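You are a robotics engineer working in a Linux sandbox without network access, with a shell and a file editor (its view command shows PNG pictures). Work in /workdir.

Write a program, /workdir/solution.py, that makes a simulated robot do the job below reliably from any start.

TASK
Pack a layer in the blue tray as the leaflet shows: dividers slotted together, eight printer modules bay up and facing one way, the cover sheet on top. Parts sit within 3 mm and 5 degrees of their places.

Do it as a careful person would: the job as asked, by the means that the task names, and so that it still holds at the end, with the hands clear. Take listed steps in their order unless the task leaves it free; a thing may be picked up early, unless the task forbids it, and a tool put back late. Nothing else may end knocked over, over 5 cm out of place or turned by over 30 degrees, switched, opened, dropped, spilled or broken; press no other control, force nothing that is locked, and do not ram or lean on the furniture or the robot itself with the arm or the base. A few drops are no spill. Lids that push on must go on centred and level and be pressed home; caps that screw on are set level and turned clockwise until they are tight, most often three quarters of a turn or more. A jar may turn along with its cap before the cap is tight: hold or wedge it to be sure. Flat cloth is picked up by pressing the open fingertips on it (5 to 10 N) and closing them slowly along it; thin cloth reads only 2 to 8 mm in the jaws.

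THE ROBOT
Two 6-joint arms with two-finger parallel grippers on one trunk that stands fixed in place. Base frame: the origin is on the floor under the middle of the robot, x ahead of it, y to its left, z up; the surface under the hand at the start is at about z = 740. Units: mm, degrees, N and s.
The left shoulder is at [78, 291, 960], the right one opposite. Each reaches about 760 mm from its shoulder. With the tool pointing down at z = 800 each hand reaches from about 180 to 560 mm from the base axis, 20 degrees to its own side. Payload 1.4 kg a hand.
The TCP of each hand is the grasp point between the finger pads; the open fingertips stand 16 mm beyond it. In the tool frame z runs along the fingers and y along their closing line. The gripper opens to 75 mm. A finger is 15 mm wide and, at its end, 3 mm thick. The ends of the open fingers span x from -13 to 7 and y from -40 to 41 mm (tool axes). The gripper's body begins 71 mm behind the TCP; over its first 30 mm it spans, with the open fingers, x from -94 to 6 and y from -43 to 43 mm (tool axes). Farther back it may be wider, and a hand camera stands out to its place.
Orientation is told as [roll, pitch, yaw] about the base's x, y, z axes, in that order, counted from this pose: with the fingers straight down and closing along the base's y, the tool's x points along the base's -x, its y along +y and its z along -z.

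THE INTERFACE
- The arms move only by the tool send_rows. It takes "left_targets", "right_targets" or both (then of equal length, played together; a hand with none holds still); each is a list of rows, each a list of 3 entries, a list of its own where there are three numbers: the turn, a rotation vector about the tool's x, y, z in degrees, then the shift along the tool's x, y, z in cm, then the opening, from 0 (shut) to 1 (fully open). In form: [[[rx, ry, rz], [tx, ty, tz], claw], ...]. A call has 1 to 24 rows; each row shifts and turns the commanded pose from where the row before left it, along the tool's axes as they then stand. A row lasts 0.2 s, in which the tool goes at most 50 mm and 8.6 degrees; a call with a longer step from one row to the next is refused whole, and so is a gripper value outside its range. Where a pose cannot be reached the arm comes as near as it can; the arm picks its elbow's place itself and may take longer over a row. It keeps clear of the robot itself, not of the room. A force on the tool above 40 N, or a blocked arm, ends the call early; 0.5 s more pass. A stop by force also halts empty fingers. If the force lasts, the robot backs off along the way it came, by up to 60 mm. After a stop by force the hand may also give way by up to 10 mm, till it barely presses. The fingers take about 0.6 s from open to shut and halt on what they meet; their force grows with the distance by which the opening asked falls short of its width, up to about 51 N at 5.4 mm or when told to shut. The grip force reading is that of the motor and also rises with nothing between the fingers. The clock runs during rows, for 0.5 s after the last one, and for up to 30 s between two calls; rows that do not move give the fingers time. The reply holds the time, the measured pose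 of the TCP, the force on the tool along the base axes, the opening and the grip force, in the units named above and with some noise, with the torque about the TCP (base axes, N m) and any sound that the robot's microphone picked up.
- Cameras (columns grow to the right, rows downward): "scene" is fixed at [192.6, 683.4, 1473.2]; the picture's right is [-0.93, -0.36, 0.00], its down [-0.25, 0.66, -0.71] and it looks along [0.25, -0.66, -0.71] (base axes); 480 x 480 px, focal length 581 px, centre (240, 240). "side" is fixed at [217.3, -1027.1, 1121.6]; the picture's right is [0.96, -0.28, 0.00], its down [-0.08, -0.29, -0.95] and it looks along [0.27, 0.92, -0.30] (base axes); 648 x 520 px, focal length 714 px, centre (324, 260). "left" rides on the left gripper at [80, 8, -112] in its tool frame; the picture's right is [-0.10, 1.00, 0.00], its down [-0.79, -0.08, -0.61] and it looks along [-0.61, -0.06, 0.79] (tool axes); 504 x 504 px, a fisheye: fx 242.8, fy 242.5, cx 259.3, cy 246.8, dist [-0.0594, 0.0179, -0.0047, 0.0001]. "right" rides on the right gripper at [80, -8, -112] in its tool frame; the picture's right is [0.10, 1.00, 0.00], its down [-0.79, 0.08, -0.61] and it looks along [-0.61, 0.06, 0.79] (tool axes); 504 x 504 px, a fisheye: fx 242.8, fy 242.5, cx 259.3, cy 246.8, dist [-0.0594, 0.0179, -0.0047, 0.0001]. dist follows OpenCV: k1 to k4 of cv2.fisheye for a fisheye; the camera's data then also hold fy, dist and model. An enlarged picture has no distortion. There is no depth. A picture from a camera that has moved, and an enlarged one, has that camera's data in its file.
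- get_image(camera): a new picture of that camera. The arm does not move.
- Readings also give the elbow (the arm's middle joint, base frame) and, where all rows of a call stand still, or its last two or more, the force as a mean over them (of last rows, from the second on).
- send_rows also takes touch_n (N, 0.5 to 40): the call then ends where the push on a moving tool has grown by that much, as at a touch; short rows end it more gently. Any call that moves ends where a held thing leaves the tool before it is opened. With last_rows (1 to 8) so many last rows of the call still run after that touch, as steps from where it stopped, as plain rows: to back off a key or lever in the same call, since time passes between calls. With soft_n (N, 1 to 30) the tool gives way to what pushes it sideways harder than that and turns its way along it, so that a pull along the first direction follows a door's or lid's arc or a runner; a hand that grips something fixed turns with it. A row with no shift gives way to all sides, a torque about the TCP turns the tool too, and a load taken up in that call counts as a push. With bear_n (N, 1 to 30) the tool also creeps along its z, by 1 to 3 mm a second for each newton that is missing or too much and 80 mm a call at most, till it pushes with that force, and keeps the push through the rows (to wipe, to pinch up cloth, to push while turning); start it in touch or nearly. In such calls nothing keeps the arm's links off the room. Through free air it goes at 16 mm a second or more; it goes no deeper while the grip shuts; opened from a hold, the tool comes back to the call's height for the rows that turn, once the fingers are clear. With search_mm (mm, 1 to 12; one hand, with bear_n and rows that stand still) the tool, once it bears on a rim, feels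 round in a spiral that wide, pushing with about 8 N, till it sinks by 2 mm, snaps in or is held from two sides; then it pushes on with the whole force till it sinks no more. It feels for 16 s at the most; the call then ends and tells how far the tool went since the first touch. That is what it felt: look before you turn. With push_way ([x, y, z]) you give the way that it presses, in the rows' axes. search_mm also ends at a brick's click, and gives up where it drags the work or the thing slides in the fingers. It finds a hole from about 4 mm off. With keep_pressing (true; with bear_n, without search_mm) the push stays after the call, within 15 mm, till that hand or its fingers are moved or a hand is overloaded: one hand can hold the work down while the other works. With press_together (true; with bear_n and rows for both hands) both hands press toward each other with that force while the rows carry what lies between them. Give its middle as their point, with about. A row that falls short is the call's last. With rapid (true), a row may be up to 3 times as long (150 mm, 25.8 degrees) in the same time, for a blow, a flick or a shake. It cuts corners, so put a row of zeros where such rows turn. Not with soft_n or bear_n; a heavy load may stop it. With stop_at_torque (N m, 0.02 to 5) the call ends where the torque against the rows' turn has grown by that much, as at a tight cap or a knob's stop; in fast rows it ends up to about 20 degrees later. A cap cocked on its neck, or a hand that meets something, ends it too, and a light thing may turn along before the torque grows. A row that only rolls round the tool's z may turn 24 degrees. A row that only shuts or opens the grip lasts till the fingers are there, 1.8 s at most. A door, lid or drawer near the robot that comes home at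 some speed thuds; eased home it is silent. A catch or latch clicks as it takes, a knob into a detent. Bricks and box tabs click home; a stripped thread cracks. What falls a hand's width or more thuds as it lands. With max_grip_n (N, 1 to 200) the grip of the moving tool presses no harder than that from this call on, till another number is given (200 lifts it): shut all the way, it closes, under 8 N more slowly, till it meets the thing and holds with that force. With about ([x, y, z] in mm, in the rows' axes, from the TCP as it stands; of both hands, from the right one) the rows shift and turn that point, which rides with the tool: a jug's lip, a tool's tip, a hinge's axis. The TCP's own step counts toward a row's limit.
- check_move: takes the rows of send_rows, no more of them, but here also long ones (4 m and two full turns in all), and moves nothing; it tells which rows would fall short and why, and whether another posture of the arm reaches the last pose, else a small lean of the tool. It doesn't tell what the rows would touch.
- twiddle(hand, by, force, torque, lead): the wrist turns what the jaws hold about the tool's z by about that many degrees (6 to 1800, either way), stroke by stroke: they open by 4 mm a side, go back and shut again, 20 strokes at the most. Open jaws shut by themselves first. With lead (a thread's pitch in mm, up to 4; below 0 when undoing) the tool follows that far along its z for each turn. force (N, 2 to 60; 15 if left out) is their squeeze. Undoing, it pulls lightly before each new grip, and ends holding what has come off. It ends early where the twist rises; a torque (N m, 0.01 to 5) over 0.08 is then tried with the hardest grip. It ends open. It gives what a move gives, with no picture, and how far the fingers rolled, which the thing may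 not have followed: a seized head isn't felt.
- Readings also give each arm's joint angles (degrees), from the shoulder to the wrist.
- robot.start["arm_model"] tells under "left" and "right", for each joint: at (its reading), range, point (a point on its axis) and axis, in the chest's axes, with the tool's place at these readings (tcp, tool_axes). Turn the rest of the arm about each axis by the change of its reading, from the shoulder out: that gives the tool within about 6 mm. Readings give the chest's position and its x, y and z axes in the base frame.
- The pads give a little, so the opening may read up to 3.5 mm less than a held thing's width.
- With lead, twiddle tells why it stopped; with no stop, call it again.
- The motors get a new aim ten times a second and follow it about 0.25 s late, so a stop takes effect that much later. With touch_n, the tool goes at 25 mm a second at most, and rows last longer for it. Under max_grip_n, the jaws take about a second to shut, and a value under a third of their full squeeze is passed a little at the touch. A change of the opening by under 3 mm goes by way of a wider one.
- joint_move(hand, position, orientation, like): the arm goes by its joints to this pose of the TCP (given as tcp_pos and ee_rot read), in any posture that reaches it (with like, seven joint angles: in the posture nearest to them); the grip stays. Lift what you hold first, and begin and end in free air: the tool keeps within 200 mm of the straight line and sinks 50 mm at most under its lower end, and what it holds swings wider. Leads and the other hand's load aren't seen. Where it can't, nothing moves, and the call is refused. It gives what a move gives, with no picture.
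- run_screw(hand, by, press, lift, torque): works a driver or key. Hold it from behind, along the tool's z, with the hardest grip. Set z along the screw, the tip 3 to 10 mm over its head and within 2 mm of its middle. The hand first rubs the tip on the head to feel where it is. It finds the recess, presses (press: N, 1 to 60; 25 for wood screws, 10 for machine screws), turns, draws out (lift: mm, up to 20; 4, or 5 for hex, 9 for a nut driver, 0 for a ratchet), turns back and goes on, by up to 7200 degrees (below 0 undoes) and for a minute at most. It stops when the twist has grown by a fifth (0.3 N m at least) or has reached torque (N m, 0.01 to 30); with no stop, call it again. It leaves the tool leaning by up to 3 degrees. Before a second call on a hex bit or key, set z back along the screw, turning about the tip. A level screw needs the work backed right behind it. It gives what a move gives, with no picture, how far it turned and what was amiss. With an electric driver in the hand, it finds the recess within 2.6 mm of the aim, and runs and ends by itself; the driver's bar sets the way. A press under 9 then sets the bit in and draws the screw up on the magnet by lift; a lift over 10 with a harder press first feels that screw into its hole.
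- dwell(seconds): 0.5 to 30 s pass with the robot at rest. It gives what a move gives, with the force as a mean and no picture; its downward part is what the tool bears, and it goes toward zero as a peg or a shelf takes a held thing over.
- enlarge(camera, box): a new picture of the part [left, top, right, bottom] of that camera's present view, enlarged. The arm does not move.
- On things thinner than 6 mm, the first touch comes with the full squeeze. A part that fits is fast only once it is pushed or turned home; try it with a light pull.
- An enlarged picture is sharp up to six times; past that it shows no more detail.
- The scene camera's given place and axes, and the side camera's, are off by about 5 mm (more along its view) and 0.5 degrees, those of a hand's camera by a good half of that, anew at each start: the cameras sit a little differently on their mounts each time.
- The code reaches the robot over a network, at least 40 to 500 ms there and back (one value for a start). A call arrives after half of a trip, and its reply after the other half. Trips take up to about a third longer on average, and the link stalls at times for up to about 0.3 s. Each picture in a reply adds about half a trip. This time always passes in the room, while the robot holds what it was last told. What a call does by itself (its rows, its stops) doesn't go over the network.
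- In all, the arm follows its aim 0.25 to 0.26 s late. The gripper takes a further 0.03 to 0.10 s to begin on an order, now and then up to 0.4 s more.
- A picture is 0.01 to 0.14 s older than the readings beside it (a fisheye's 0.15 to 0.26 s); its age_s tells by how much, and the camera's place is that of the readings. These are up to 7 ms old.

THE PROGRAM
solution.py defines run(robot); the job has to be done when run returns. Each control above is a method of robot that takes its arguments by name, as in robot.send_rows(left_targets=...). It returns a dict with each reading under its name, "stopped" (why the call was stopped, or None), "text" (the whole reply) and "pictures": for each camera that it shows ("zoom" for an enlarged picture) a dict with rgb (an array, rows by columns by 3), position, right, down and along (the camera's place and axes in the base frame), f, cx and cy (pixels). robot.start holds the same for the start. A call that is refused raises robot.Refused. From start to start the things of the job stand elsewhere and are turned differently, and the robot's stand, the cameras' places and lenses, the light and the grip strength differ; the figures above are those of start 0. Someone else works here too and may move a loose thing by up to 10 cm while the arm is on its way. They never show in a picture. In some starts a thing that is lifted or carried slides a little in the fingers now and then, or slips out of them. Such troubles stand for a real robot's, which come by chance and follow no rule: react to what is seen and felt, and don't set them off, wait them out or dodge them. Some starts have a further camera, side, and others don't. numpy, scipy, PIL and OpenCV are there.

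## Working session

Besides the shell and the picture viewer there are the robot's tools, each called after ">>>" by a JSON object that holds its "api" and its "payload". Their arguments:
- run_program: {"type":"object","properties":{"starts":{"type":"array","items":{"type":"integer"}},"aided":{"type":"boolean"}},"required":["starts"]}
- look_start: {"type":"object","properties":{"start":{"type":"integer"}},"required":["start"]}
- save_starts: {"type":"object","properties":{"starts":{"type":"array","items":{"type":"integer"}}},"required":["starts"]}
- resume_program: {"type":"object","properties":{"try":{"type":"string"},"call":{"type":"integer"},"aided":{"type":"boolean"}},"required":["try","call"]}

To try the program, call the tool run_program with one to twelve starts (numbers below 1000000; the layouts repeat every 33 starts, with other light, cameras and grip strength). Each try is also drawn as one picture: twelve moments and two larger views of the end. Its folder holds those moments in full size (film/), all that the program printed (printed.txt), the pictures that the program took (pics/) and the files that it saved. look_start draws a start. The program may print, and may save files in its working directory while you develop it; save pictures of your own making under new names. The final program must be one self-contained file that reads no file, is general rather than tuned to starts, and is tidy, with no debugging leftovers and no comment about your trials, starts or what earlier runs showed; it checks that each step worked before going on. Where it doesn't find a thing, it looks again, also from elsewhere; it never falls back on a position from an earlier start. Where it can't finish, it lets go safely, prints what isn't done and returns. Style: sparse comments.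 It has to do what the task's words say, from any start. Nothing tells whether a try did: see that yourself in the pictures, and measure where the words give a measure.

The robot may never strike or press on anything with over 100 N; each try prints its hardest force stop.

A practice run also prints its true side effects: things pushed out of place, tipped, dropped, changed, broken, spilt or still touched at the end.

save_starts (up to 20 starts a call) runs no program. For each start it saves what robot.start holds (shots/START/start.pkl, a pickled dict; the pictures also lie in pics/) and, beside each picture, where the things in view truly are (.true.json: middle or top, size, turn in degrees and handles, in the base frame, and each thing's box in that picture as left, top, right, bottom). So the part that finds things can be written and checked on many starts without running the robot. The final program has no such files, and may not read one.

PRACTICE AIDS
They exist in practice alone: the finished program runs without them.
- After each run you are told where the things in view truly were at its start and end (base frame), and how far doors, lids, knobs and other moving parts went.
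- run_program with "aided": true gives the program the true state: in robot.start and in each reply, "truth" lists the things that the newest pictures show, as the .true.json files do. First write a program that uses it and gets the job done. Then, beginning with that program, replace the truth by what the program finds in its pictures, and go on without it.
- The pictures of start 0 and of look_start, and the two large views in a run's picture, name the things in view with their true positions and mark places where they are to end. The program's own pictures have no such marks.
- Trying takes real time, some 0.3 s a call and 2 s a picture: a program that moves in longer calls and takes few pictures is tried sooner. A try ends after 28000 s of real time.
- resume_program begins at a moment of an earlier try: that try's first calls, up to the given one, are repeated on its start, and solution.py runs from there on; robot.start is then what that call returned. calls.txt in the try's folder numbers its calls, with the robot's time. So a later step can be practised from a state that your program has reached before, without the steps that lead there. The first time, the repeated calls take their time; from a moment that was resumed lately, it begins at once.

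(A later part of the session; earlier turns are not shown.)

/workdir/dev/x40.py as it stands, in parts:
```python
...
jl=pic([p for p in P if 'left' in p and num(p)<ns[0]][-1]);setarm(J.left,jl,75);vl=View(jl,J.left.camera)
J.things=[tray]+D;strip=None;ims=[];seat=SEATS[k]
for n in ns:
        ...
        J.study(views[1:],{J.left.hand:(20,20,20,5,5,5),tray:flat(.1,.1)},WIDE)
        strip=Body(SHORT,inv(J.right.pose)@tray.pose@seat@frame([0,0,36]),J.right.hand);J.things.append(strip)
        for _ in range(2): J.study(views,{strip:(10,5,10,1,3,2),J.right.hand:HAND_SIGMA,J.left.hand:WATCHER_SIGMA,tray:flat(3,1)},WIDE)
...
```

>>> {"api": "run_program", "payload": {"starts": [419,452,451,421,422,423,424,425,426,428,429,430]}}

```text
start 419: the program ran to its end; ended at 766 s after 551 calls; force stops 0; side effects: none; picture: runs/039_start419/film.png
truly, at the start (base frame, mm): blue layer tray middle [480.0, -150.0, 751.0], turned -78.0 degrees; long divider middle [332.0, -195.0, 756.0], turned -99.0 degrees; short divider middle [302.0, -190.0, 756.0], turned -99.0 degrees; short divider middle [273.0, -186.0, 756.0], turned -99.0 degrees; short divider middle [243.0, -181.0, 756.0], turned -99.0 degrees; finished printer module middle [295.0, 350.0, 756.0], turned -110.0 degrees; finished printer module middle [349.0, 125.0, 759.0], turned -159.0 degrees; finished printer module middle [367.0, 236.0, 759.0], turned -87.0 degrees; finished printer module middle [525.0, 96.0, 760.0], turned 93.0 degrees; finished printer module middle [481.0, 342.0, 756.0], turned 3.0 degrees; finished printer module middle [455.0, 134.0, 759.0], turned -91.0 degrees; finished printer module middle [584.0, 239.0, 760.0], turned -24.0 degrees; finished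 printer module middle [466.0, 225.0, 759.0], turned -170.0 degrees; cover sheet middle [358.0, -467.0, 776.0], turned 0.0 degrees; divider rack middle [287.0, -188.0, 746.0], turned -99.0 degrees; feed card middle [410.0, 185.0, 741.0], turned -90.0 degrees
truly, at the end (base frame, mm): blue layer tray middle [479.0, -150.0, 751.0], turned -78.0 degrees; long divider middle [479.0, -150.0, 755.0], turned 102.0 degrees; short divider middle [479.0, -150.0, 755.0], turned -168.0 degrees; short divider middle [497.0, -230.0, 755.0], turned -168.0 degrees; short divider middle [462.0, -70.0, 755.0], turned -168.0 degrees; finished printer module middle [418.0, -37.0, 760.0], turned -77.0 degrees; finished printer module middle [521.0, -182.0, 760.0], turned -78.0 degrees; finished printer module middle [487.0, -24.0, 760.0], turned -77.0 degrees; finished printer module middle [470.0, -277.0, 760.0], turned -78.0 degrees; finished printer module middle [506.0, -103.0, 760.0], turned -78.0 degrees; finished printer module middle [538.0, -262.0, 760.0], turned -77.0 degrees; finished printer module middle [437.0, -118.0, 760.0], turned -78.0 degrees; finished printer module middle [454.0, -199.0, 760.0], turned -77.0 degrees; cover sheet middle [479.0, -148.0, 777.0], turned 102.0 degrees; network lead middle [305.0, 440.0, 743.0]; sheet rest middle [358.0, -467.0, 757.0], turned 0.0 degrees

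start 452: the program ran to its end; ended at 1123 s after 692 calls; force stops 0; side effects: none; picture: runs/039_start452/film.png
truly, at the start (base frame, mm): blue layer tray middle [479.0, -150.0, 751.0], turned -78.0 degrees; long divider middle [332.0, -195.0, 756.0], turned -99.0 degrees; short divider middle [302.0, -190.0, 756.0], turned -99.0 degrees; short divider middle [272.0, -186.0, 756.0], turned -99.0 degrees; short divider middle [243.0, -181.0, 756.0], turned -99.0 degrees; finished printer module middle [295.0, 350.0, 756.0], turned -110.0 degrees; finished printer module middle [349.0, 125.0, 759.0], turned -159.0 degrees; finished printer module middle [367.0, 236.0, 759.0], turned -87.0 degrees; finished printer module middle [525.0, 96.0, 760.0], turned 93.0 degrees; finished printer module middle [481.0, 342.0, 756.0], turned 3.0 degrees; finished printer module middle [455.0, 134.0, 759.0], turned -91.0 degrees; finished printer module middle [584.0, 239.0, 760.0], turned -24.0 degrees; finished printer module middle [466.0, 225.0, 759.0], turned -170.0 degrees; cover sheet middle [358.0, -468.0, 776.0], turned 0.0 degrees; sheet rest middle [358.0, -468.0, 757.0], turned 0.0 degrees; feed card middle [410.0, 185.0, 741.0], turned -90.0 degrees
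truly, at the end (base frame, mm): blue layer tray middle [479.0, -150.0, 751.0], turned -78.0 degrees; long divider middle [479.0, -150.0, 755.0], turned 102.0 degrees; short divider middle [479.0, -150.0, 755.0], turned -168.0 degrees; short divider middle [497.0, -230.0, 755.0], turned -168.0 degrees; short divider middle [462.0, -70.0, 755.0], turned -168.0 degrees; finished printer module middle [418.0, -36.0, 760.0], turned -78.0 degrees; finished printer module middle [523.0, -183.0, 760.0], turned -78.0 degrees; finished printer module middle [488.0, -23.0, 760.0], turned -79.0 degrees; finished printer module middle [472.0, -277.0, 760.0], turned -78.0 degrees; finished printer module middle [504.0, -101.0, 760.0], turned -79.0 degrees; finished printer module middle [539.0, -264.0, 760.0], turned -77.0 degrees; finished printer module middle [435.0, -117.0, 760.0], turned -78.0 degrees; finished printer module middle [454.0, -198.0, 760.0], turned -78.0 degrees; cover sheet middle [479.0, -150.0, 777.0], turned 102.0 degrees; sheet rest middle [358.0, -468.0, 757.0], turned 0.0 degrees; network lead middle [305.0, 440.0, 743.0]
Setback: a place is out of the right arm's reach.

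start 451: the program ran to its end; ended at 1131 s after 663 calls; force stops 0; side effects: none; picture: runs/039_start451/film.png
truly, at the start (base frame, mm): blue layer tray middle [431.0, -206.0, 751.0], turned -76.0 degrees; long divider middle [290.0, -180.0, 756.0], turned -90.0 degrees; short divider middle [260.0, -180.0, 756.0], turned -90.0 degrees; short divider middle [230.0, -180.0, 756.0], turned -90.0 degrees; short divider middle [200.0, -180.0, 756.0], turned -90.0 degrees; finished printer module middle [227.0, 296.0, 756.0], turned 126.0 degrees; finished printer module middle [228.0, 83.0, 759.0], turned -93.0 degrees; finished printer module middle [317.0, 184.0, 759.0], turned -88.0 degrees; finished printer module middle [316.0, 82.0, 759.0], turned -90.0 degrees; finished printer module middle [474.0, 323.0, 756.0], turned -171.0 degrees; finished printer module middle [550.0, 115.0, 758.0], turned 165.0 degrees; finished printer module middle [415.0, 183.0, 759.0], turned 36.0 degrees; finished printer module middle [215.0, -31.0, 756.0], turned -155.0 degrees; cover sheet middle [317.0, -516.0, 776.0], turned -9.0 degrees; feed card middle [359.0, 132.0, 741.0], turned -91.0 degrees; divider rack middle [245.0, -180.0, 746.0], turned -90.0 degrees
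truly, at the end (base frame, mm): blue layer tray middle [431.0, -206.0, 751.0], turned -76.0 degrees; long divider middle [431.0, -206.0, 755.0], turned 104.0 degrees; short divider middle [431.0, -206.0, 755.0], turned -166.0 degrees; short divider middle [451.0, -286.0, 755.0], turned -166.0 degrees; short divider middle [411.0, -127.0, 755.0], turned -166.0 degrees; finished printer module middle [386.0, -175.0, 760.0], turned -76.0 degrees; finished printer module middle [475.0, -236.0, 760.0], turned -76.0 degrees; finished printer module middle [454.0, -156.0, 760.0], turned -75.0 degrees; finished printer module middle [496.0, -317.0, 760.0], turned -75.0 degrees; finished printer module middle [408.0, -255.0, 760.0], turned -77.0 degrees; finished printer module middle [366.0, -96.0, 760.0], turned -76.0 degrees; finished printer module middle [426.0, -334.0, 760.0], turned -76.0 degrees; finished printer module middle [435.0, -79.0, 760.0], turned -75.0 degrees; cover sheet middle [430.0, -206.0, 777.0], turned 104.0 degrees; sheet rest middle [317.0, -516.0, 757.0], turned -9.0 degrees; network plug middle [357.0, 416.0, 747.0], turned -90.0 degrees
Setback: a module has to be taken anew.
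Setback: a module does not sit in the fingers as it should.
Setback: a module does not sit in the fingers as it should.
Setback: a module was not where it had been.

start 421: the program ran to its end; ended at 818 s after 576 calls; force stops 0; side effects: none; picture: runs/039_start421/film.png
truly, at the start (base frame, mm): blue layer tray middle [450.0, -280.0, 751.0], turned -90.0 degrees; long divider middle [326.0, -293.0, 756.0], turned -99.0 degrees; short divider middle [296.0, -289.0, 756.0], turned -99.0 degrees; short divider middle [267.0, -284.0, 756.0], turned -99.0 degrees; short divider middle [237.0, -279.0, 756.0], turned -99.0 degrees; finished printer module middle [285.0, 135.0, 759.0], turned 149.0 degrees; finished printer module middle [320.0, -27.0, 759.0], turned -57.0 degrees; finished printer module middle [376.0, 98.0, 759.0], turned -90.0 degrees; finished printer module middle [475.0, 190.0, 756.0], turned 103.0 degrees; finished printer module middle [464.0, 92.0, 759.0], turned -97.0 degrees; finished printer module middle [458.0, -9.0, 759.0], turned -94.0 degrees; finished printer module middle [583.0, 123.0, 760.0], turned 56.0 degrees; finished printer module middle [535.0, -50.0, 758.0], turned 72.0 degrees; cover sheet middle [343.0, -609.0, 776.0], turned -8.0 degrees; power lead middle [304.0, 400.0, 743.0]; divider rack middle [282.0, -286.0, 746.0], turned -99.0 degrees
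truly, at the end (base frame, mm): blue layer tray middle [450.0, -280.0, 751.0], turned -90.0 degrees; long divider middle [450.0, -280.0, 755.0], turned -90.0 degrees; short divider middle [450.0, -280.0, 755.0], turned 180.0 degrees; short divider middle [450.0, -362.0, 755.0], turned 180.0 degrees; short divider middle [450.0, -198.0, 755.0], turned 180.0 degrees; finished printer module middle [484.0, -156.0, 760.0], turned -90.0 degrees; finished printer module middle [486.0, -322.0, 760.0], turned -90.0 degrees; finished printer module middle [484.0, -404.0, 760.0], turned -90.0 degrees; finished printer module middle [415.0, -157.0, 760.0], turned -90.0 degrees; finished printer module middle [414.0, -402.0, 760.0], turned -90.0 degrees; finished printer module middle [485.0, -240.0, 760.0], turned -91.0 degrees; finished printer module middle [415.0, -240.0, 760.0], turned -90.0 degrees; finished printer module middle [415.0, -321.0, 760.0], turned -90.0 degrees; cover sheet middle [450.0, -279.0, 777.0], turned 90.0 degrees; power plug middle [404.0, 426.0, 746.0], turned -90.0 degrees; usb plug middle [404.0, 484.0, 744.0], turned -90.0 degrees
Setback: the tray was lost from sight.

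start 422: the program ran to its end; ended at 1067 s after 737 calls; force stops 0; side effects: none; picture: runs/039_start422/film.png
truly, at the start (base frame, mm): blue layer tray middle [480.0, -84.0, 751.0], turned 97.0 degrees; long divider middle [354.0, -108.0, 756.0], turned -86.0 degrees; short divider middle [324.0, -110.0, 756.0], turned -86.0 degrees; short divider middle [294.0, -112.0, 756.0], turned -86.0 degrees; short divider middle [264.0, -114.0, 756.0], turned -86.0 degrees; finished printer module middle [329.0, 295.0, 759.0], turned 12.0 degrees; finished printer module middle [239.0, 159.0, 760.0], turned 152.0 degrees; finished printer module middle [269.0, 395.0, 756.0], turned -157.0 degrees; finished printer module middle [367.0, 184.0, 759.0], turned -89.0 degrees; finished printer module middle [471.0, 267.0, 759.0], turned 13.0 degrees; finished printer module middle [517.0, 147.0, 758.0], turned -80.0 degrees; finished printer module middle [601.0, 335.0, 758.0], turned 55.0 degrees; finished printer module middle [705.0, 238.0, 756.0], turned -166.0 degrees; cover sheet middle [425.0, -401.0, 776.0], turned 0.0 degrees; divider rack middle [309.0, -111.0, 746.0], turned -86.0 degrees; feed card middle [410.0, 235.0, 741.0], turned -90.0 degrees
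truly, at the end (base frame, mm): blue layer tray middle [480.0, -85.0, 751.0], turned 97.0 degrees; long divider middle [480.0, -85.0, 755.0], turned -83.0 degrees; short divider middle [480.0, -85.0, 755.0], turned -173.0 degrees; short divider middle [490.0, -166.0, 755.0], turned -173.0 degrees; short divider middle [469.0, -3.0, 755.0], turned -173.0 degrees; finished printer module middle [462.0, -210.0, 760.0], turned -82.0 degrees; finished printer module middle [520.0, -122.0, 760.0], turned -83.0 degrees; finished printer module middle [498.0, 42.0, 760.0], turned -81.0 degrees; finished printer module middle [531.0, -201.0, 760.0], turned -82.0 degrees; finished printer module middle [449.0, -130.0, 760.0], turned -83.0 degrees; finished printer module middle [508.0, -39.0, 760.0], turned -82.0 degrees; finished printer module middle [440.0, -48.0, 760.0], turned -83.0 degrees; finished printer module middle [428.0, 32.0, 760.0], turned -83.0 degrees; cover sheet middle [479.0, -84.0, 777.0], turned 98.0 degrees; network lead middle [305.0, 490.0, 743.0]; network plug middle [407.0, 464.0, 747.0], turned -90.0 degrees
Setback: a place is out of the left arm's reach.
Setback: the left arm was stopped: stopped in row 7 (left hand): the held thing left the tool; the commanded pose is now the measured one.
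Setback: the left arm was stopped: stopped in row 10 (left hand): the held thing left the tool; the commanded pose is now the measured one.

start 423: the program ran to its end; ended at 1570 s after 926 calls; force stops 0; side effects: none; picture: runs/039_start423/film.png
truly, at the start (base frame, mm): blue layer tray middle [529.0, -292.0, 751.0], turned -97.0 degrees; long divider middle [362.0, -327.0, 756.0], turned -90.0 degrees; short divider middle [332.0, -327.0, 756.0], turned -90.0 degrees; short divider middle [302.0, -327.0, 756.0], turned -90.0 degrees; short divider middle [272.0, -327.0, 756.0], turned -90.0 degrees; finished printer module middle [302.0, 15.0, 759.0], turned 157.0 degrees; finished printer module middle [316.0, -85.0, 760.0], turned 53.0 degrees; finished printer module middle [375.0, 134.0, 758.0], turned -112.0 degrees; finished printer module middle [417.0, -38.0, 759.0], turned -85.0 degrees; finished printer module middle [496.0, 71.0, 759.0], turned -89.0 degrees; finished printer module middle [504.0, -31.0, 759.0], turned -86.0 degrees; finished printer module middle [758.0, 32.0, 756.0], turned -51.0 degrees; finished printer module middle [582.0, 12.0, 759.0], turned 101.0 degrees; cover sheet middle [436.0, -625.0, 776.0], turned -10.0 degrees; power lead middle [354.0, 400.0, 743.0]; divider rack middle [317.0, -327.0, 746.0], turned -90.0 degrees
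truly, at the end (base frame, mm): blue layer tray middle [529.0, -291.0, 751.0], turned -97.0 degrees; long divider middle [529.0, -291.0, 755.0], turned -97.0 degrees; short divider middle [529.0, -291.0, 755.0], turned -8.0 degrees; short divider middle [518.0, -372.0, 755.0], turned -7.0 degrees; short divider middle [540.0, -210.0, 755.0], turned -8.0 degrees; finished printer module middle [478.0, -409.0, 760.0], turned -99.0 degrees; finished printer module middle [580.0, -174.0, 760.0], turned -98.0 degrees; finished printer module middle [487.0, -325.0, 760.0], turned -100.0 degrees; finished printer module middle [547.0, -416.0, 760.0], turned -97.0 degrees; finished printer module middle [569.0, -256.0, 760.0], turned -97.0 degrees; finished printer module middle [560.0, -335.0, 760.0], turned -98.0 degrees; finished printer module middle [511.0, -165.0, 760.0], turned -98.0 degrees; finished printer module middle [501.0, -247.0, 760.0], turned -98.0 degrees; cover sheet middle [529.0, -291.0, 777.0], turned 83.0 degrees; power lead middle [354.0, 400.0, 743.0]; divider rack middle [318.0, -327.0, 746.0], turned -90.0 degrees
Setback: a divider does not go in.

start 424: the program ran to its end; ended at 1058 s after 684 calls; force stops 0; side effects: none; picture: runs/039_start424/film.png
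truly, at the start (base frame, mm): blue layer tray middle [550.0, -178.0, 751.0], turned -91.0 degrees; long divider middle [420.0, -159.0, 756.0], turned -89.0 degrees; short divider middle [390.0, -159.0, 756.0], turned -89.0 degrees; short divider middle [360.0, -160.0, 756.0], turned -89.0 degrees; short divider middle [330.0, -160.0, 756.0], turned -89.0 degrees; finished printer module middle [350.0, 247.0, 758.0], turned -87.0 degrees; finished printer module middle [351.0, 50.0, 760.0], turned -155.0 degrees; finished printer module middle [463.0, 306.0, 756.0], turned -177.0 degrees; finished printer module middle [655.0, 79.0, 759.0], turned 113.0 degrees; finished printer module middle [551.0, 182.0, 759.0], turned -94.0 degrees; finished printer module middle [494.0, 54.0, 759.0], turned -32.0 degrees; finished printer module middle [697.0, 263.0, 756.0], turned 178.0 degrees; finished printer module middle [565.0, 290.0, 756.0], turned 164.0 degrees; cover sheet middle [468.0, -491.0, 776.0], turned 0.0 degrees; divider rack middle [375.0, -160.0, 746.0], turned -89.0 degrees; power lead middle [404.0, 500.0, 743.0]
truly, at the end (base frame, mm): blue layer tray middle [550.0, -178.0, 751.0], turned -91.0 degrees; long divider middle [550.0, -179.0, 755.0], turned -91.0 degrees; short divider middle [550.0, -179.0, 755.0], turned 179.0 degrees; short divider middle [549.0, -261.0, 755.0], turned 179.0 degrees; short divider middle [551.0, -97.0, 755.0], turned 179.0 degrees; finished printer module middle [585.0, -137.0, 760.0], turned -91.0 degrees; finished printer module middle [584.0, -220.0, 760.0], turned -90.0 degrees; finished printer module middle [513.0, -303.0, 760.0], turned -90.0 degrees; finished printer module middle [515.0, -55.0, 760.0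], turned -91.0 degrees; finished printer module middle [587.0, -57.0, 760.0], turned -92.0 degrees; finished printer module middle [583.0, -301.0, 760.0], turned -90.0 degrees; finished printer module middle [515.0, -137.0, 760.0], turned -91.0 degrees; finished printer module middle [514.0, -220.0, 760.0], turned -91.0 degrees; cover sheet middle [551.0, -179.0, 777.0], turned 89.0 degrees; power lead middle [404.0, 500.0, 743.0]; network lead middle [405.0, 390.0, 743.0]
Setback: a module has to be taken anew.

start 425: the program ran to its end; ended at 917 s after 583 calls; force stops 0; side effects: none; picture: runs/039_start425/film.png
truly, at the start (base frame, mm): blue layer tray middle [514.0, -168.0, 751.0], turned -77.0 degrees; long divider middle [359.0, -122.0, 756.0], turned -92.0 degrees; short divider middle [329.0, -121.0, 756.0], turned -92.0 degrees; short divider middle [299.0, -120.0, 756.0], turned -92.0 degrees; short divider middle [269.0, -118.0, 756.0], turned -92.0 degrees; finished printer module middle [342.0, 126.0, 759.0], turned 35.0 degrees; finished printer module middle [235.0, 130.0, 760.0], turned 23.0 degrees; finished printer module middle [230.0, 227.0, 760.0], turned 126.0 degrees; finished printer module middle [264.0, 14.0, 756.0], turned -17.0 degrees; finished printer module middle [454.0, 299.0, 758.0], turned -5.0 degrees; finished printer module middle [458.0, 92.0, 758.0], turned 71.0 degrees; finished printer module middle [663.0, 332.0, 756.0], turned -37.0 degrees; finished printer module middle [575.0, 138.0, 758.0], turned 169.0 degrees; cover sheet middle [376.0, -440.0, 776.0], turned 2.0 degrees; divider rack middle [314.0, -120.0, 746.0], turned -92.0 degrees; feed card middle [410.0, 185.0, 741.0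], turned -90.0 degrees
truly, at the end (base frame, mm): blue layer tray middle [514.0, -168.0, 751.0], turned -77.0 degrees; long divider middle [514.0, -168.0, 755.0], turned 102.0 degrees; short divider middle [515.0, -168.0, 755.0], turned -167.0 degrees; short divider middle [532.0, -248.0, 755.0], turned -168.0 degrees; short divider middle [497.0, -88.0, 755.0], turned -168.0 degrees; finished printer module middle [558.0, -200.0, 760.0], turned -78.0 degrees; finished printer module middle [506.0, -296.0, 760.0], turned -78.0 degrees; finished printer module middle [452.0, -56.0, 760.0], turned -78.0 degrees; finished printer module middle [575.0, -280.0, 760.0], turned -77.0 degrees; finished printer module middle [540.0, -119.0, 760.0], turned -77.0 degrees; finished printer module middle [490.0, -216.0, 760.0], turned -78.0 degrees; finished printer module middle [523.0, -40.0, 760.0], turned -77.0 degrees; finished printer module middle [473.0, -136.0, 760.0], turned -78.0 degrees; cover sheet middle [514.0, -168.0, 777.0], turned 102.0 degrees; network lead middle [305.0, 440.0, 743.0]; sheet rest middle [376.0, -440.0, 757.0], turned 2.0 degrees

start 426: the program ran to its end; ended at 1115 s after 700 calls; force stops 0; side effects: none; picture: runs/039_start426/film.png
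truly, at the start (base frame, mm): blue layer tray middle [560.0, -128.0, 751.0], turned -87.0 degrees; long divider middle [446.0, -137.0, 756.0], turned -92.0 degrees; short divider middle [416.0, -136.0, 756.0], turned -92.0 degrees; short divider middle [386.0, -135.0, 756.0], turned -92.0 degrees; short divider middle [356.0, -134.0, 756.0], turned -92.0 degrees; finished printer module middle [342.0, 311.0, 758.0], turned -11.0 degrees; finished printer module middle [350.0, 204.0, 758.0], turned -156.0 degrees; finished printer module middle [658.0, 125.0, 759.0], turned -103.0 degrees; finished printer module middle [379.0, 17.0, 756.0], turned -159.0 degrees; finished printer module middle [477.0, 166.0, 759.0], turned 89.0 degrees; finished printer module middle [555.0, 134.0, 759.0], turned -91.0 degrees; finished printer module middle [712.0, 355.0, 756.0], turned -47.0 degrees; finished printer module middle [766.0, 171.0, 756.0], turned -36.0 degrees; cover sheet middle [493.0, -405.0, 776.0], turned -1.0 degrees; feed card middle [510.0, 185.0, 741.0], turned -90.0 degrees; sheet rest middle [493.0, -405.0, 757.0], turned -1.0 degrees
truly, at the end (base frame, mm): blue layer tray middle [541.0, -133.0, 751.0], turned -87.0 degrees; long divider middle [541.0, -133.0, 755.0], turned -87.0 degrees; short divider middle [541.0, -133.0, 755.0], turned -177.0 degrees; short divider middle [546.0, -215.0, 755.0], turned -177.0 degrees; short divider middle [537.0, -51.0, 755.0], turned -177.0 degrees; finished printer module middle [508.0, -177.0, 760.0], turned -87.0 degrees; finished printer module middle [512.0, -257.0, 760.0], turned -87.0 degrees; finished printer module middle [575.0, -89.0, 760.0], turned -87.0 degrees; finished printer module middle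 [582.0, -255.0, 760.0], turned -87.0 degrees; finished printer module middle [579.0, -171.0, 760.0], turned -87.0 degrees; finished printer module middle [569.0, -7.0, 760.0], turned -87.0 degrees; finished printer module middle [504.0, -94.0, 760.0], turned -88.0 degrees; finished printer module middle [500.0, -12.0, 760.0], turned -88.0 degrees; cover sheet middle [541.0, -133.0, 777.0], turned 93.0 degrees; network lead middle [405.0, 440.0, 743.0]; power lead middle [404.0, 550.0, 743.0]

start 428: the program ran to its end; ended at 1018 s after 575 calls; force stops 0; side effects: none; picture: runs/039_start428/film.png
truly, at the start (base frame, mm): blue layer tray middle [518.0, -78.0, 751.0], turned -96.0 degrees; long divider middle [378.0, -62.0, 756.0], turned -92.0 degrees; short divider middle [348.0, -61.0, 756.0], turned -92.0 degrees; short divider middle [318.0, -60.0, 756.0], turned -92.0 degrees; short divider middle [288.0, -59.0, 756.0], turned -92.0 degrees; finished printer module middle [399.0, 178.0, 759.0], turned -23.0 degrees; finished printer module middle [520.0, 188.0, 759.0], turned 166.0 degrees; finished printer module middle [417.0, 286.0, 759.0], turned -87.0 degrees; finished printer module middle [624.0, 263.0, 760.0], turned -3.0 degrees; finished printer module middle [505.0, 286.0, 759.0], turned -94.0 degrees; finished printer module middle [449.0, 400.0, 756.0], turned 93.0 degrees; finished printer module middle [546.0, 413.0, 756.0], turned 104.0 degrees; finished printer module middle [303.0, 68.0, 756.0], turned 80.0 degrees; cover sheet middle [445.0, -387.0, 776.0], turned -2.0 degrees; divider rack middle [333.0, -60.0, 746.0], turned -92.0 degrees; feed card middle [460.0, 235.0, 741.0], turned -90.0 degrees
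truly, at the end (base frame, mm): blue layer tray middle [517.0, -78.0, 751.0], turned -96.0 degrees; long divider middle [518.0, -78.0, 755.0], turned -96.0 degrees; short divider middle [518.0, -78.0, 755.0], turned 174.0 degrees; short divider middle [509.0, -160.0, 755.0], turned 174.0 degrees; short divider middle [527.0, 3.0, 755.0], turned 173.0 degrees; finished printer module middle [538.0, -204.0, 760.0], turned -96.0 degrees; finished printer module middle [469.0, -198.0, 760.0], turned -97.0 degrees; finished printer module middle [566.0, 40.0, 760.0], turned -96.0 degrees; finished printer module middle [487.0, -34.0, 760.0], turned -97.0 degrees; finished printer module middle [547.0, -123.0, 760.0], turned -97.0 degrees; finished printer module middle [477.0, -114.0, 760.0], turned -98.0 degrees; finished printer module middle [496.0, 47.0, 760.0], turned -97.0 degrees; finished printer module middle [557.0, -40.0, 760.0], turned -97.0 degrees; cover sheet middle [517.0, -78.0, 777.0], turned -97.0 degrees; network lead middle [355.0, 490.0, 743.0]; sheet rest middle [445.0, -387.0, 757.0], turned -2.0 degrees

start 429: the program ran to its end; ended at 981 s after 619 calls; force stops 0; side effects: none; picture: runs/039_start429/film.png
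truly, at the start (base frame, mm): blue layer tray middle [477.0, -142.0, 751.0], turned 96.0 degrees; long divider middle [355.0, -94.0, 756.0], turned -85.0 degrees; short divider middle [325.0, -96.0, 756.0], turned -85.0 degrees; short divider middle [296.0, -98.0, 756.0], turned -85.0 degrees; short divider middle [266.0, -101.0, 756.0], turned -85.0 degrees; finished printer module middle [241.0, 208.0, 760.0], turned 35.0 degrees; finished printer module middle [273.0, 86.0, 760.0], turned 97.0 degrees; finished printer module middle [348.0, 255.0, 759.0], turned 116.0 degrees; finished printer module middle [451.0, 100.0, 759.0], turned -11.0 degrees; finished printer module middle [455.0, 236.0, 759.0], turned -94.0 degrees; finished printer module middle [487.0, 339.0, 756.0], turned 5.0 degrees; finished printer module middle [607.0, 342.0, 756.0], turned 75.0 degrees; finished printer module middle [733.0, 142.0, 756.0], turned 115.0 degrees; cover sheet middle [374.0, -471.0, 776.0], turned 7.0 degrees; feed card middle [410.0, 185.0, 741.0], turned -90.0 degrees; divider rack middle [310.0, -97.0, 746.0], turned -85.0 degrees
truly, at the end (base frame, mm): blue layer tray middle [477.0, -142.0, 751.0], turned 95.0 degrees; long divider middle [477.0, -142.0, 755.0], turned -85.0 degrees; short divider middle [477.0, -142.0, 755.0], turned -175.0 degrees; short divider middle [485.0, -224.0, 755.0], turned -175.0 degrees; short divider middle [469.0, -61.0, 755.0], turned -175.0 degrees; finished printer module middle [453.0, -269.0, 760.0], turned -83.0 degrees; finished printer module middle [514.0, -179.0, 760.0], turned -84.0 degrees; finished printer module middle [446.0, -188.0, 760.0], turned -84.0 degrees; finished printer module middle [523.0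, -262.0, 760.0], turned -84.0 degrees; finished printer module middle [508.0, -98.0, 760.0], turned -85.0 degrees; finished printer module middle [500.0, -16.0, 760.0], turned -84.0 degrees; finished printer module middle [438.0, -106.0, 760.0], turned -84.0 degrees; finished printer module middle [431.0, -24.0, 760.0], turned -84.0 degrees; cover sheet middle [476.0, -143.0, 777.0], turned 95.0 degrees; network lead middle [305.0, 440.0, 743.0]; sheet rest middle [374.0, -471.0, 757.0], turned 7.0 degrees

start 430: the program ran to its end; ended at 910 s after 647 calls; force stops 0; side effects: none; picture: runs/039_start430/film.png
truly, at the start (base frame, mm): blue layer tray middle [484.0, -74.0, 751.0], turned -97.0 degrees; long divider middle [353.0, -131.0, 756.0], turned -90.0 degrees; short divider middle [323.0, -132.0, 756.0], turned -90.0 degrees; short divider middle [293.0, -132.0, 756.0], turned -90.0 degrees; short divider middle [263.0, -132.0, 756.0], turned -90.0 degrees; finished printer module middle [322.0, 250.0, 758.0], turned -2.0 degrees; finished printer module middle [275.0, 97.0, 756.0], turned 30.0 degrees; finished printer module middle [306.0, 364.0, 758.0], turned 107.0 degrees; finished printer module middle [441.0, 228.0, 759.0], turned -88.0 degrees; finished printer module middle [413.0, 338.0, 759.0], turned -96.0 degrees; finished printer module middle [529.0, 229.0, 759.0], turned -90.0 degrees; finished printer module middle [633.0, 356.0, 760.0], turned -103.0 degrees; finished printer module middle [712.0, 169.0, 756.0], turned 173.0 degrees; cover sheet middle [394.0, -411.0, 776.0], turned -8.0 degrees; divider rack middle [308.0, -132.0, 746.0], turned -90.0 degrees; network lead middle [305.0, 490.0, 743.0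]
truly, at the end (base frame, mm): blue layer tray middle [483.0, -74.0, 751.0], turned -97.0 degrees; long divider middle [483.0, -75.0, 755.0], turned -97.0 degrees; short divider middle [484.0, -74.0, 755.0], turned 173.0 degrees; short divider middle [473.0, -156.0, 755.0], turned 173.0 degrees; short divider middle [494.0, 7.0, 755.0], turned 172.0 degrees; finished printer module middle [513.0, -119.0, 760.0], turned -97.0 degrees; finished printer module middle [503.0, -202.0, 760.0], turned -96.0 degrees; finished printer module middle [444.0, -110.0, 760.0], turned -97.0 degrees; finished printer module middle [535.0, 44.0, 760.0], turned -97.0 degrees; finished printer module middle [522.0, -39.0, 760.0], turned -97.0 degrees; finished printer module middle [434.0, -193.0, 760.0], turned -98.0 degrees; finished printer module middle [453.0, -28.0, 760.0], turned -97.0 degrees; finished printer module middle [464.0, 53.0, 760.0], turned -99.0 degrees; cover sheet middle [483.0, -74.0, 777.0], turned -97.0 degrees; network lead middle [305.0, 490.0, 743.0]; sheet rest middle [394.0, -411.0, 757.0], turned -8.0 degrees
```

```bash
cd /workdir; cp solution.py solution_run039.py; cp -r dev dev_v12; head -1 dev/end036.txt; cat dev/meas.py; cat > dev/end039.txt <<'E'
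419: 479 -150 -78, 479 -150 102, 479 -150 -168, 497 -230 -168, 462 -70 -168, 418 -37 -77, 521 -182 -78, 487 -24 -77, 470 -277 -78, 506 -103 -78, 538 -262 -77, 437 -118 -78, 454 -199 -77, 479 -148 102
452: 479 -150 -78, 479 -150 102, 479 -150 -168, 497 -230 -168, 462 -70 -168, 418 -36 -78, 523 -183 -78, 488 -23 -79, 472 -277 -78, 504 -101 -79, 539 -264 -77, 435 -117 -78, 454 -198 -78, 479 -150 102
451: 431 -206 -76, 431 -206 104, 431 -206 -166, 451 -286 -166, 411 -127 -166, 386 -175 -76, 475 -236 -76, 454 -156 -75, 496 -317 -75, 408 -255 -77, 366 -96 -76, 426 -334 -76, 435 -79 -75, 430 -206 104
421: 450 -280 -90, 450 -280 -90, 450 -280 180, 450 -362 180, 450 -198 180, 484 -156 -90, 486 -322 -90, 484 -404 -90, 415 -157 -90, 414 -402 -90, 485 -240 -91, 415 -240 -90, 415 -321 -90, 450 -279 90
422: 480 -85 97, 480 -85 -83, 480 -85 -173, 490 -166 -173, 469 -3 -173, 462 -210 -82, 520 -122 -83, 498 42 -81, 531 -201 -82, 449 -130 -83, 508 -39 -82, 440 -48 -83, 428 32 -83, 479 -84 98
423: 529 -291 -97, 529 -291 -97, 529 -291 -8, 518 -372 -7, 540 -210 -8, 478 -409 -99, 580 -174 -98, 487 -325 -100, 547 -416 -97, 569 -256 -97, 560 -335 -98, 511 -165 -98, 501 -247 -98, 529 -291 83
424: 550 -178 -91, 550 -179 -91, 550 -179 179, 549 -261 179, 551 -97 179, 585 -137 -91, 584 -220 -90, 513 -303 -90, 515 -55 -91, 587 -57 -92, 583 -301 -90, 515 -137 -91, 514 -220 -91, 551 -179 89
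425: 514 -168 -77, 514 -168 102, 515 -168 -167, 532 -248 -168, 497 -88 -168, 558 -200 -78, 506 -296 -78, 452 -56 -78, 575 -280 -77, 540 -119 -77, 490 -216 -78, 523 -40 -77, 473 -136 -78, 514 -168 102
426: 541 -133 -87, 541 -133 -87, 541 -133 -177, 546 -215 -177, 537 -51 -177, 508 -177 -87, 512 -257 -87, 575 -89 -87, 582 -255 -87, 579 -171 -87, 569 -7 -87, 504 -94 -88, 500 -12 -88, 541 -133 93
428: 517 -78 -96, 518 -78 -96, 518 -78 174, 509 -160 174, 527 3 173, 538 -204 -96, 469 -198 -97, 566 40 -96, 487 -34 -97, 547 -123 -97, 477 -114 -98, 496 47 -97, 557 -40 -97, 517 -78 -97
429: 477 -142 95, 477 -142 -85, 477 -142 -175, 485 -224 -175, 469 -61 -175, 453 -269 -83, 514 -179 -84, 446 -188 -84, 523 -262 -84, 508 -98 -85, 500 -16 -84, 438 -106 -84, 431 -24 -84, 476 -143 95
430: 483 -74 -97, 483 -75 -97, 484 -74 173, 473 -156 173, 494 7 172, 513 -119 -97, 503 -202 -96, 444 -110 -97, 535 44 -97, 522 -39 -97, 434 -193 -98, 453 -28 -97, 464 53 -99, 483 -74 -97
E
python dev/meas.py dev/end039.txt; OMP_NUM_THREADS=1 python dev/x35.py 039
```

```text
417: 416 -77 -93,417 -77 -93,416 -77 176,412 -159 176,421 5 176,374 -198 -94,444 -200 -94,459 44 -94,379 -116 -94,455 -38 -94,449 -120 -93,389 47 -94,383 -34 -94,416 -76 87
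import numpy as np,sys
def rz(a):a=np.radians(a);return np.array([[np.cos(a),-np.sin(a)],[np.sin(a),np.cos(a)]])
for line in open(sys.argv[1]):
    if not line.strip(): continue
    s,rest=line.split(':');V=np.array([[float(x) for x in p.split()] for p in rest.split(',')])
    tray,D,P,C=V[0],V[1:5],V[5:13],V[13]
    y0=tray[2]%180-180;S=D[1:][np.argsort(D[1:,1])];d=S[0,:2]-S[2,:2];y0+=np.clip(np.degrees(np.arctan2(d[1],d[0]))-y0,-.5,.5)*.7
    f=lambda X:(X[...,:2]-tray[:2])@rz(y0)
    cells=np.array([(x,y) for y in(35,-35) for x in(123,41,-41,-123)]);seats=np.array([(0,0),(82,0),(-82,0)])
    e=np.linalg.norm(f(P)[:,None]-cells,axis=2)
    print(s,'div %.1f'%np.linalg.norm(f(D)[:,None]-seats,axis=2).min(1).max(),'mod',np.sort(e.min(1)).round(1),'cells',len(set(e.argmin(1))),'yaw %.1f'%np.abs((P[:,2]-y0+180)%360-180).max(),'cover %.1f %.1f deg'%(np.linalg.norm(f(C)),abs((C[2]-y0+90)%180-90)))
    E=np.zeros((8,2));E[e.argmin(1)]=f(P)-cells[e.argmin(1)];globals().setdefault('ALL',[]).append(E)
A=np.array(ALL);np.set_printoptions(precision=2,suppress=True,linewidth=160)
for c,m,s in zip(cells,A.mean(0),A.std(0)):print(c,'mean',m,'sd',s)
print(A.reshape(-1,2).mean(0),A.reshape(-1,2).std(0),'per start mean sd',A.mean(1).std(0))
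419 div 0.6 mod [0.8 1.1 1.1 1.1 1.5 1.6 1.6 1.6] cells 8 yaw 0.8 cover 2.0 0.2 deg
452 div 0.6 mod [0.7 1.1 1.2 1.2 1.2 1.3 1.4 1.6] cells 8 yaw 1.2 cover 0.0 0.2 deg
451 div 0.5 mod [0.8 1.  1.1 1.1 1.2 1.3 1.4 2. ] cells 8 yaw 1.1 cover 1.0 0.1 deg
421 div 0.0 mod [0.  0.  1.  1.  1.4 1.4 1.4 1.4] cells 8 yaw 1.0 cover 1.0 0.0 deg
422 div 0.9 mod [0.7 0.7 1.3 1.4 1.8 1.8 1.9 1.9] cells 8 yaw 1.8 cover 1.4 0.8 deg
423 div 0.6 mod [0.7 0.8 1.1 1.2 1.8 1.9 1.9 3. ] cells 8 yaw 2.7 cover 0.0 0.4 deg
424 div 1.0 mod [0.6 0.7 0.7 0.7 1.5 1.5 1.8 2.5] cells 8 yaw 1.2 cover 1.4 0.2 deg
425 div 1.0 mod [0.4 0.8 0.9 1.  1.2 1.6 1.8 2.2] cells 8 yaw 0.7 cover 0.0 0.6 deg
426 div 0.6 mod [0.2 0.6 1.  1.2 1.2 1.3 1.3 1.7] cells 8 yaw 1.1 cover 0.0 0.1 deg
428 div 1.2 mod [0.5 0.6 0.7 1.  1.2 1.2 1.3 1.5] cells 8 yaw 1.8 cover 0.0 0.8 deg
429 div 0.7 mod [0.1 0.5 0.9 1.2 1.4 1.6 1.8 1.9] cells 8 yaw 1.7 cover 1.4 0.4 deg
430 div 1.0 mod [0.5 0.6 0.9 1.  1.5 1.8 1.8 1.8] cells 8 yaw 1.8 cover 0.0 0.2 deg
[123  35] mean [ 0.1  -0.22] sd [0.98 0.77]
[41 35] mean [-0.17  0.25] sd [0.79 0.84]
[-41  35] mean [-0.33  0.1 ] sd [1.11 0.83]
[-123   35] mean [0.13 0.23] sd [0.9  0.92]
[123 -35] mean [ 0.24 -0.12] sd [1.12 0.9 ]
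[ 41 -35] mean [ 0.4  -0.19] sd [1.08 0.94]
[-41 -35] mean [0.33 0.1 ] sd [0.73 0.93]
[-123  -35] mean [ 0.14 -0.36] sd [0.66 0.9 ]
[ 0.11 -0.03] [0.96 0.91] per start mean sd [0.36 0.36]
419 1.2 0.8 1.6 1.7 0.7 1.8 1.1 1.0 | yaw 0.9
452 0.9 1.2 1.3 1.1 1.2 0.9 1.2 0.8 | yaw 1.3
451 1.5 1.3 1.9 0.5 0.8 1.1 1.1 1.3 | yaw 1.3
421 0.7 1.8 0.8 1.4 1.3 0.9 1.1 0.6 | yaw 0.8
422 1.1 1.2 0.9 0.9 2.1 1.3 0.6 1.7 | yaw 1.1
423 1.2 1.5 0.9 1.3 1.2 1.8 2.4 1.5 | yaw 2.4
424 1.1 0.3  -  1.3 1.7 0.6 0.5 1.0 | yaw 1.3
425 0.9 0.7 1.3 1.7 0.4 1.0 1.8 1.0 | yaw 0.6
426 0.9 1.1 1.9 0.5 1.0 1.1 0.8 1.2 | yaw 1.1
428 0.6 0.9 1.0 0.7 1.2 1.5 0.4 1.8 | yaw 1.3
429 0.3 1.7 0.6 1.1 1.0 2.1 1.2 1.4 | yaw 1.3
430 0.9 0.3 0.9 1.4 1.2 0.7 1.0 0.4 | yaw 1.7
```

View /workdir/runs/039_start422/film.png

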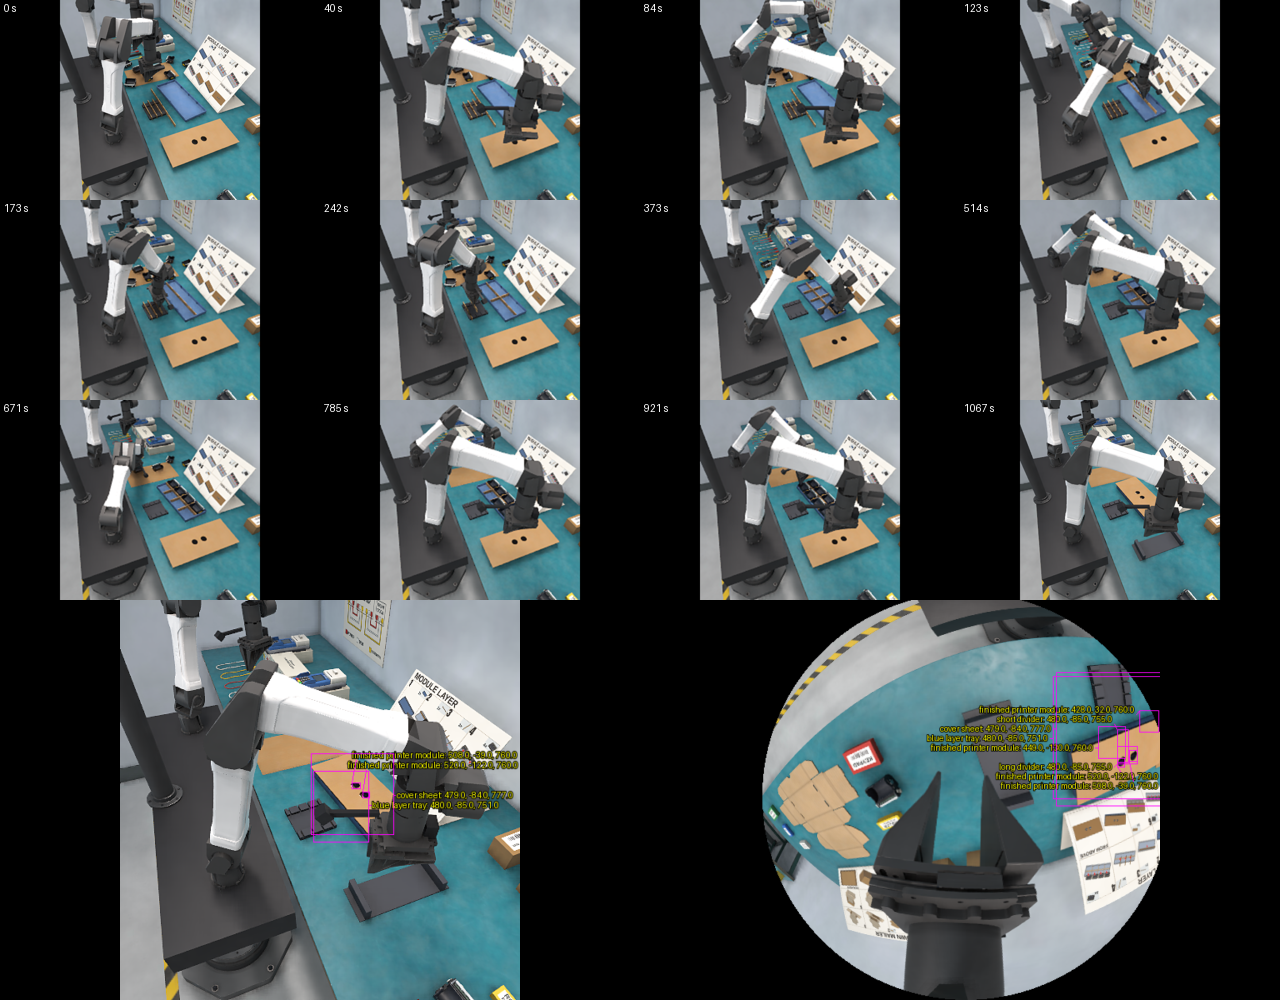

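View /workdir/runs/039_start423/film.png

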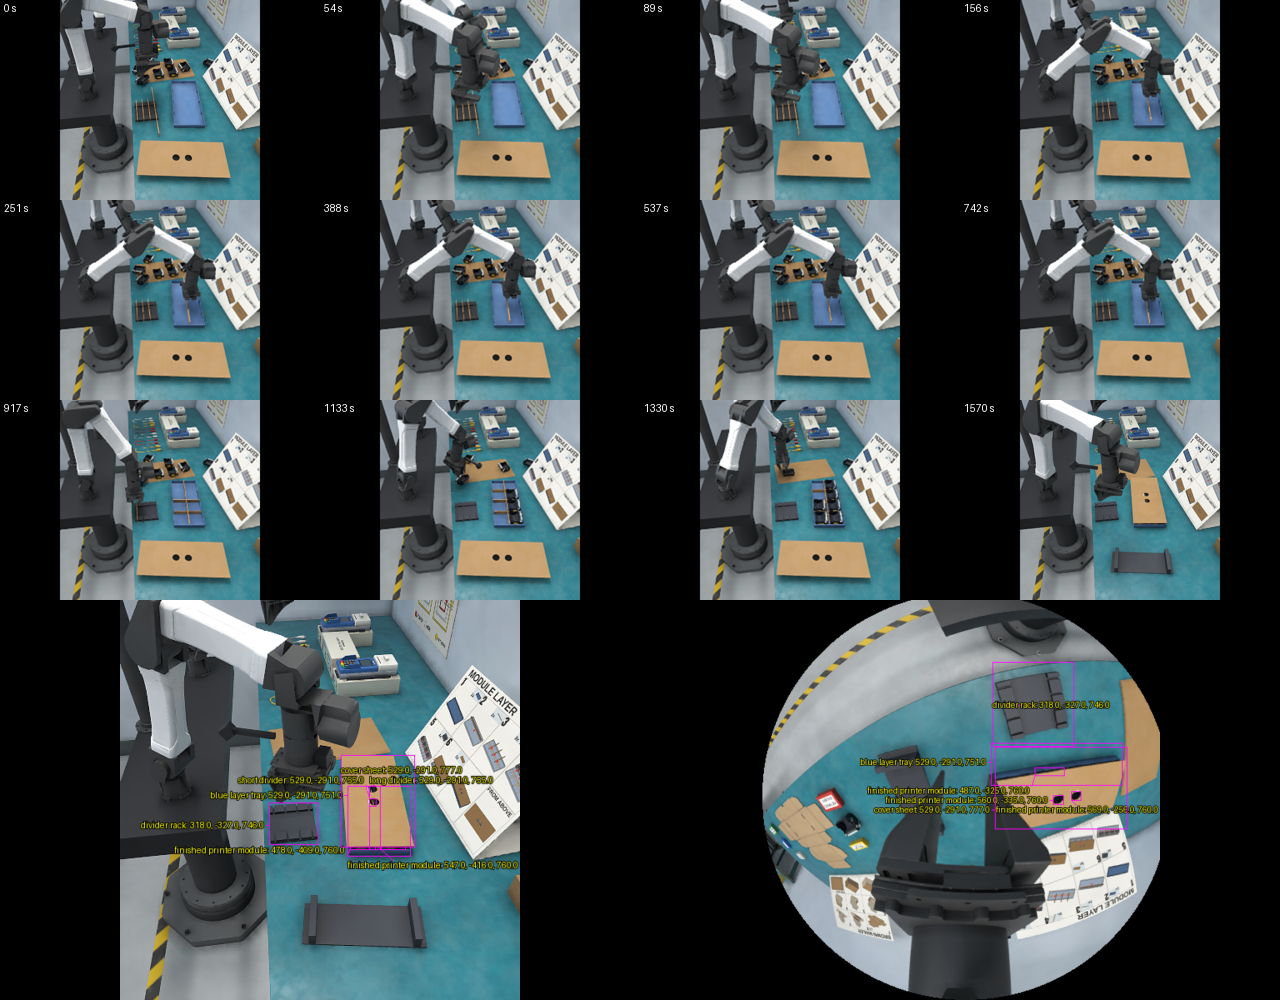

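```bash
cd /workdir; sed -i 's/strip=Body(SHORT,/strip=Body(SHORT if k else LONG,/; s/^J.things=\[tray\]+D;strip=None;ims=\[\];seat=SEATS\[k\]/import os\nJ.things=[tray]+D;strip=None;ims=[];seat=SEATS[k]@frame(R=rz(int(os.environ.get("TURN",0))))/' dev/x40.py; ls runs/039_start423/pics | grep png | sort -n | awk -F_ '$1>=80&&$1<=440' | sed 's/.png//' | tr '\n' ' '
```

```text
081_right 084_right 088_right 092_right 099_right 102_left 103_zoom 104_right 105_zoom 108_right 109_zoom 112_right 113_zoom 115_right 116_zoom 118_right 119_zoom 122_right 123_zoom 125_right 126_zoom 129_right 130_zoom 137_right 138_zoom 144_right 146_zoom 152_right 153_zoom 160_right 161_zoom 168_right 169_zoom 171_right 172_zoom 175_right 176_zoom 178_right 179_zoom 181_right 182_zoom 185_right 186_zoom 188_right 189_zoom 196_right 197_zoom 203_right 204_zoom 211_right 212_zoom 219_right 220_zoom 226_right 227_zoom 229_right 231_zoom 233_right 234_zoom 236_right 237_zoom 239_right 240_zoom 242_right 243_zoom 246_right 247_zoom 249_right 250_zoom 256_right 257_zoom 264_right 265_zoom 271_right 272_zoom 279_right 280_zoom 286_right 287_zoom 290_right 291_zoom 293_right 294_zoom 296_right 297_zoom 299_right 300_zoom 302_right 303_zoom 306_right 307_zoom 313_right 314_zoom 320_right 321_zoom 328_right 329_zoom 335_right 336_zoom 343_right 344_zoom 346_right 347_zoom 349_right 350_zoom 352_right 353_zoom 355_right 356_zoom 359_right 360_zoom 366_right 367_zoom 373_right 374_zoom 381_right 382_zoom 388_right 389_zoom 395_right 396_zoom 399_right 400_zoom 402_right 403_zoom 405_right 406_zoom 408_right 409_zoom 411_right 412_zoom 416_right 417_zoom 419_right 420_zoom 423_right 424_zoom 426_right 427_zoom 429_right 430_zoom 432_right 433_zoom 435_right 436_zoom 438_right 439_zoom 
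```

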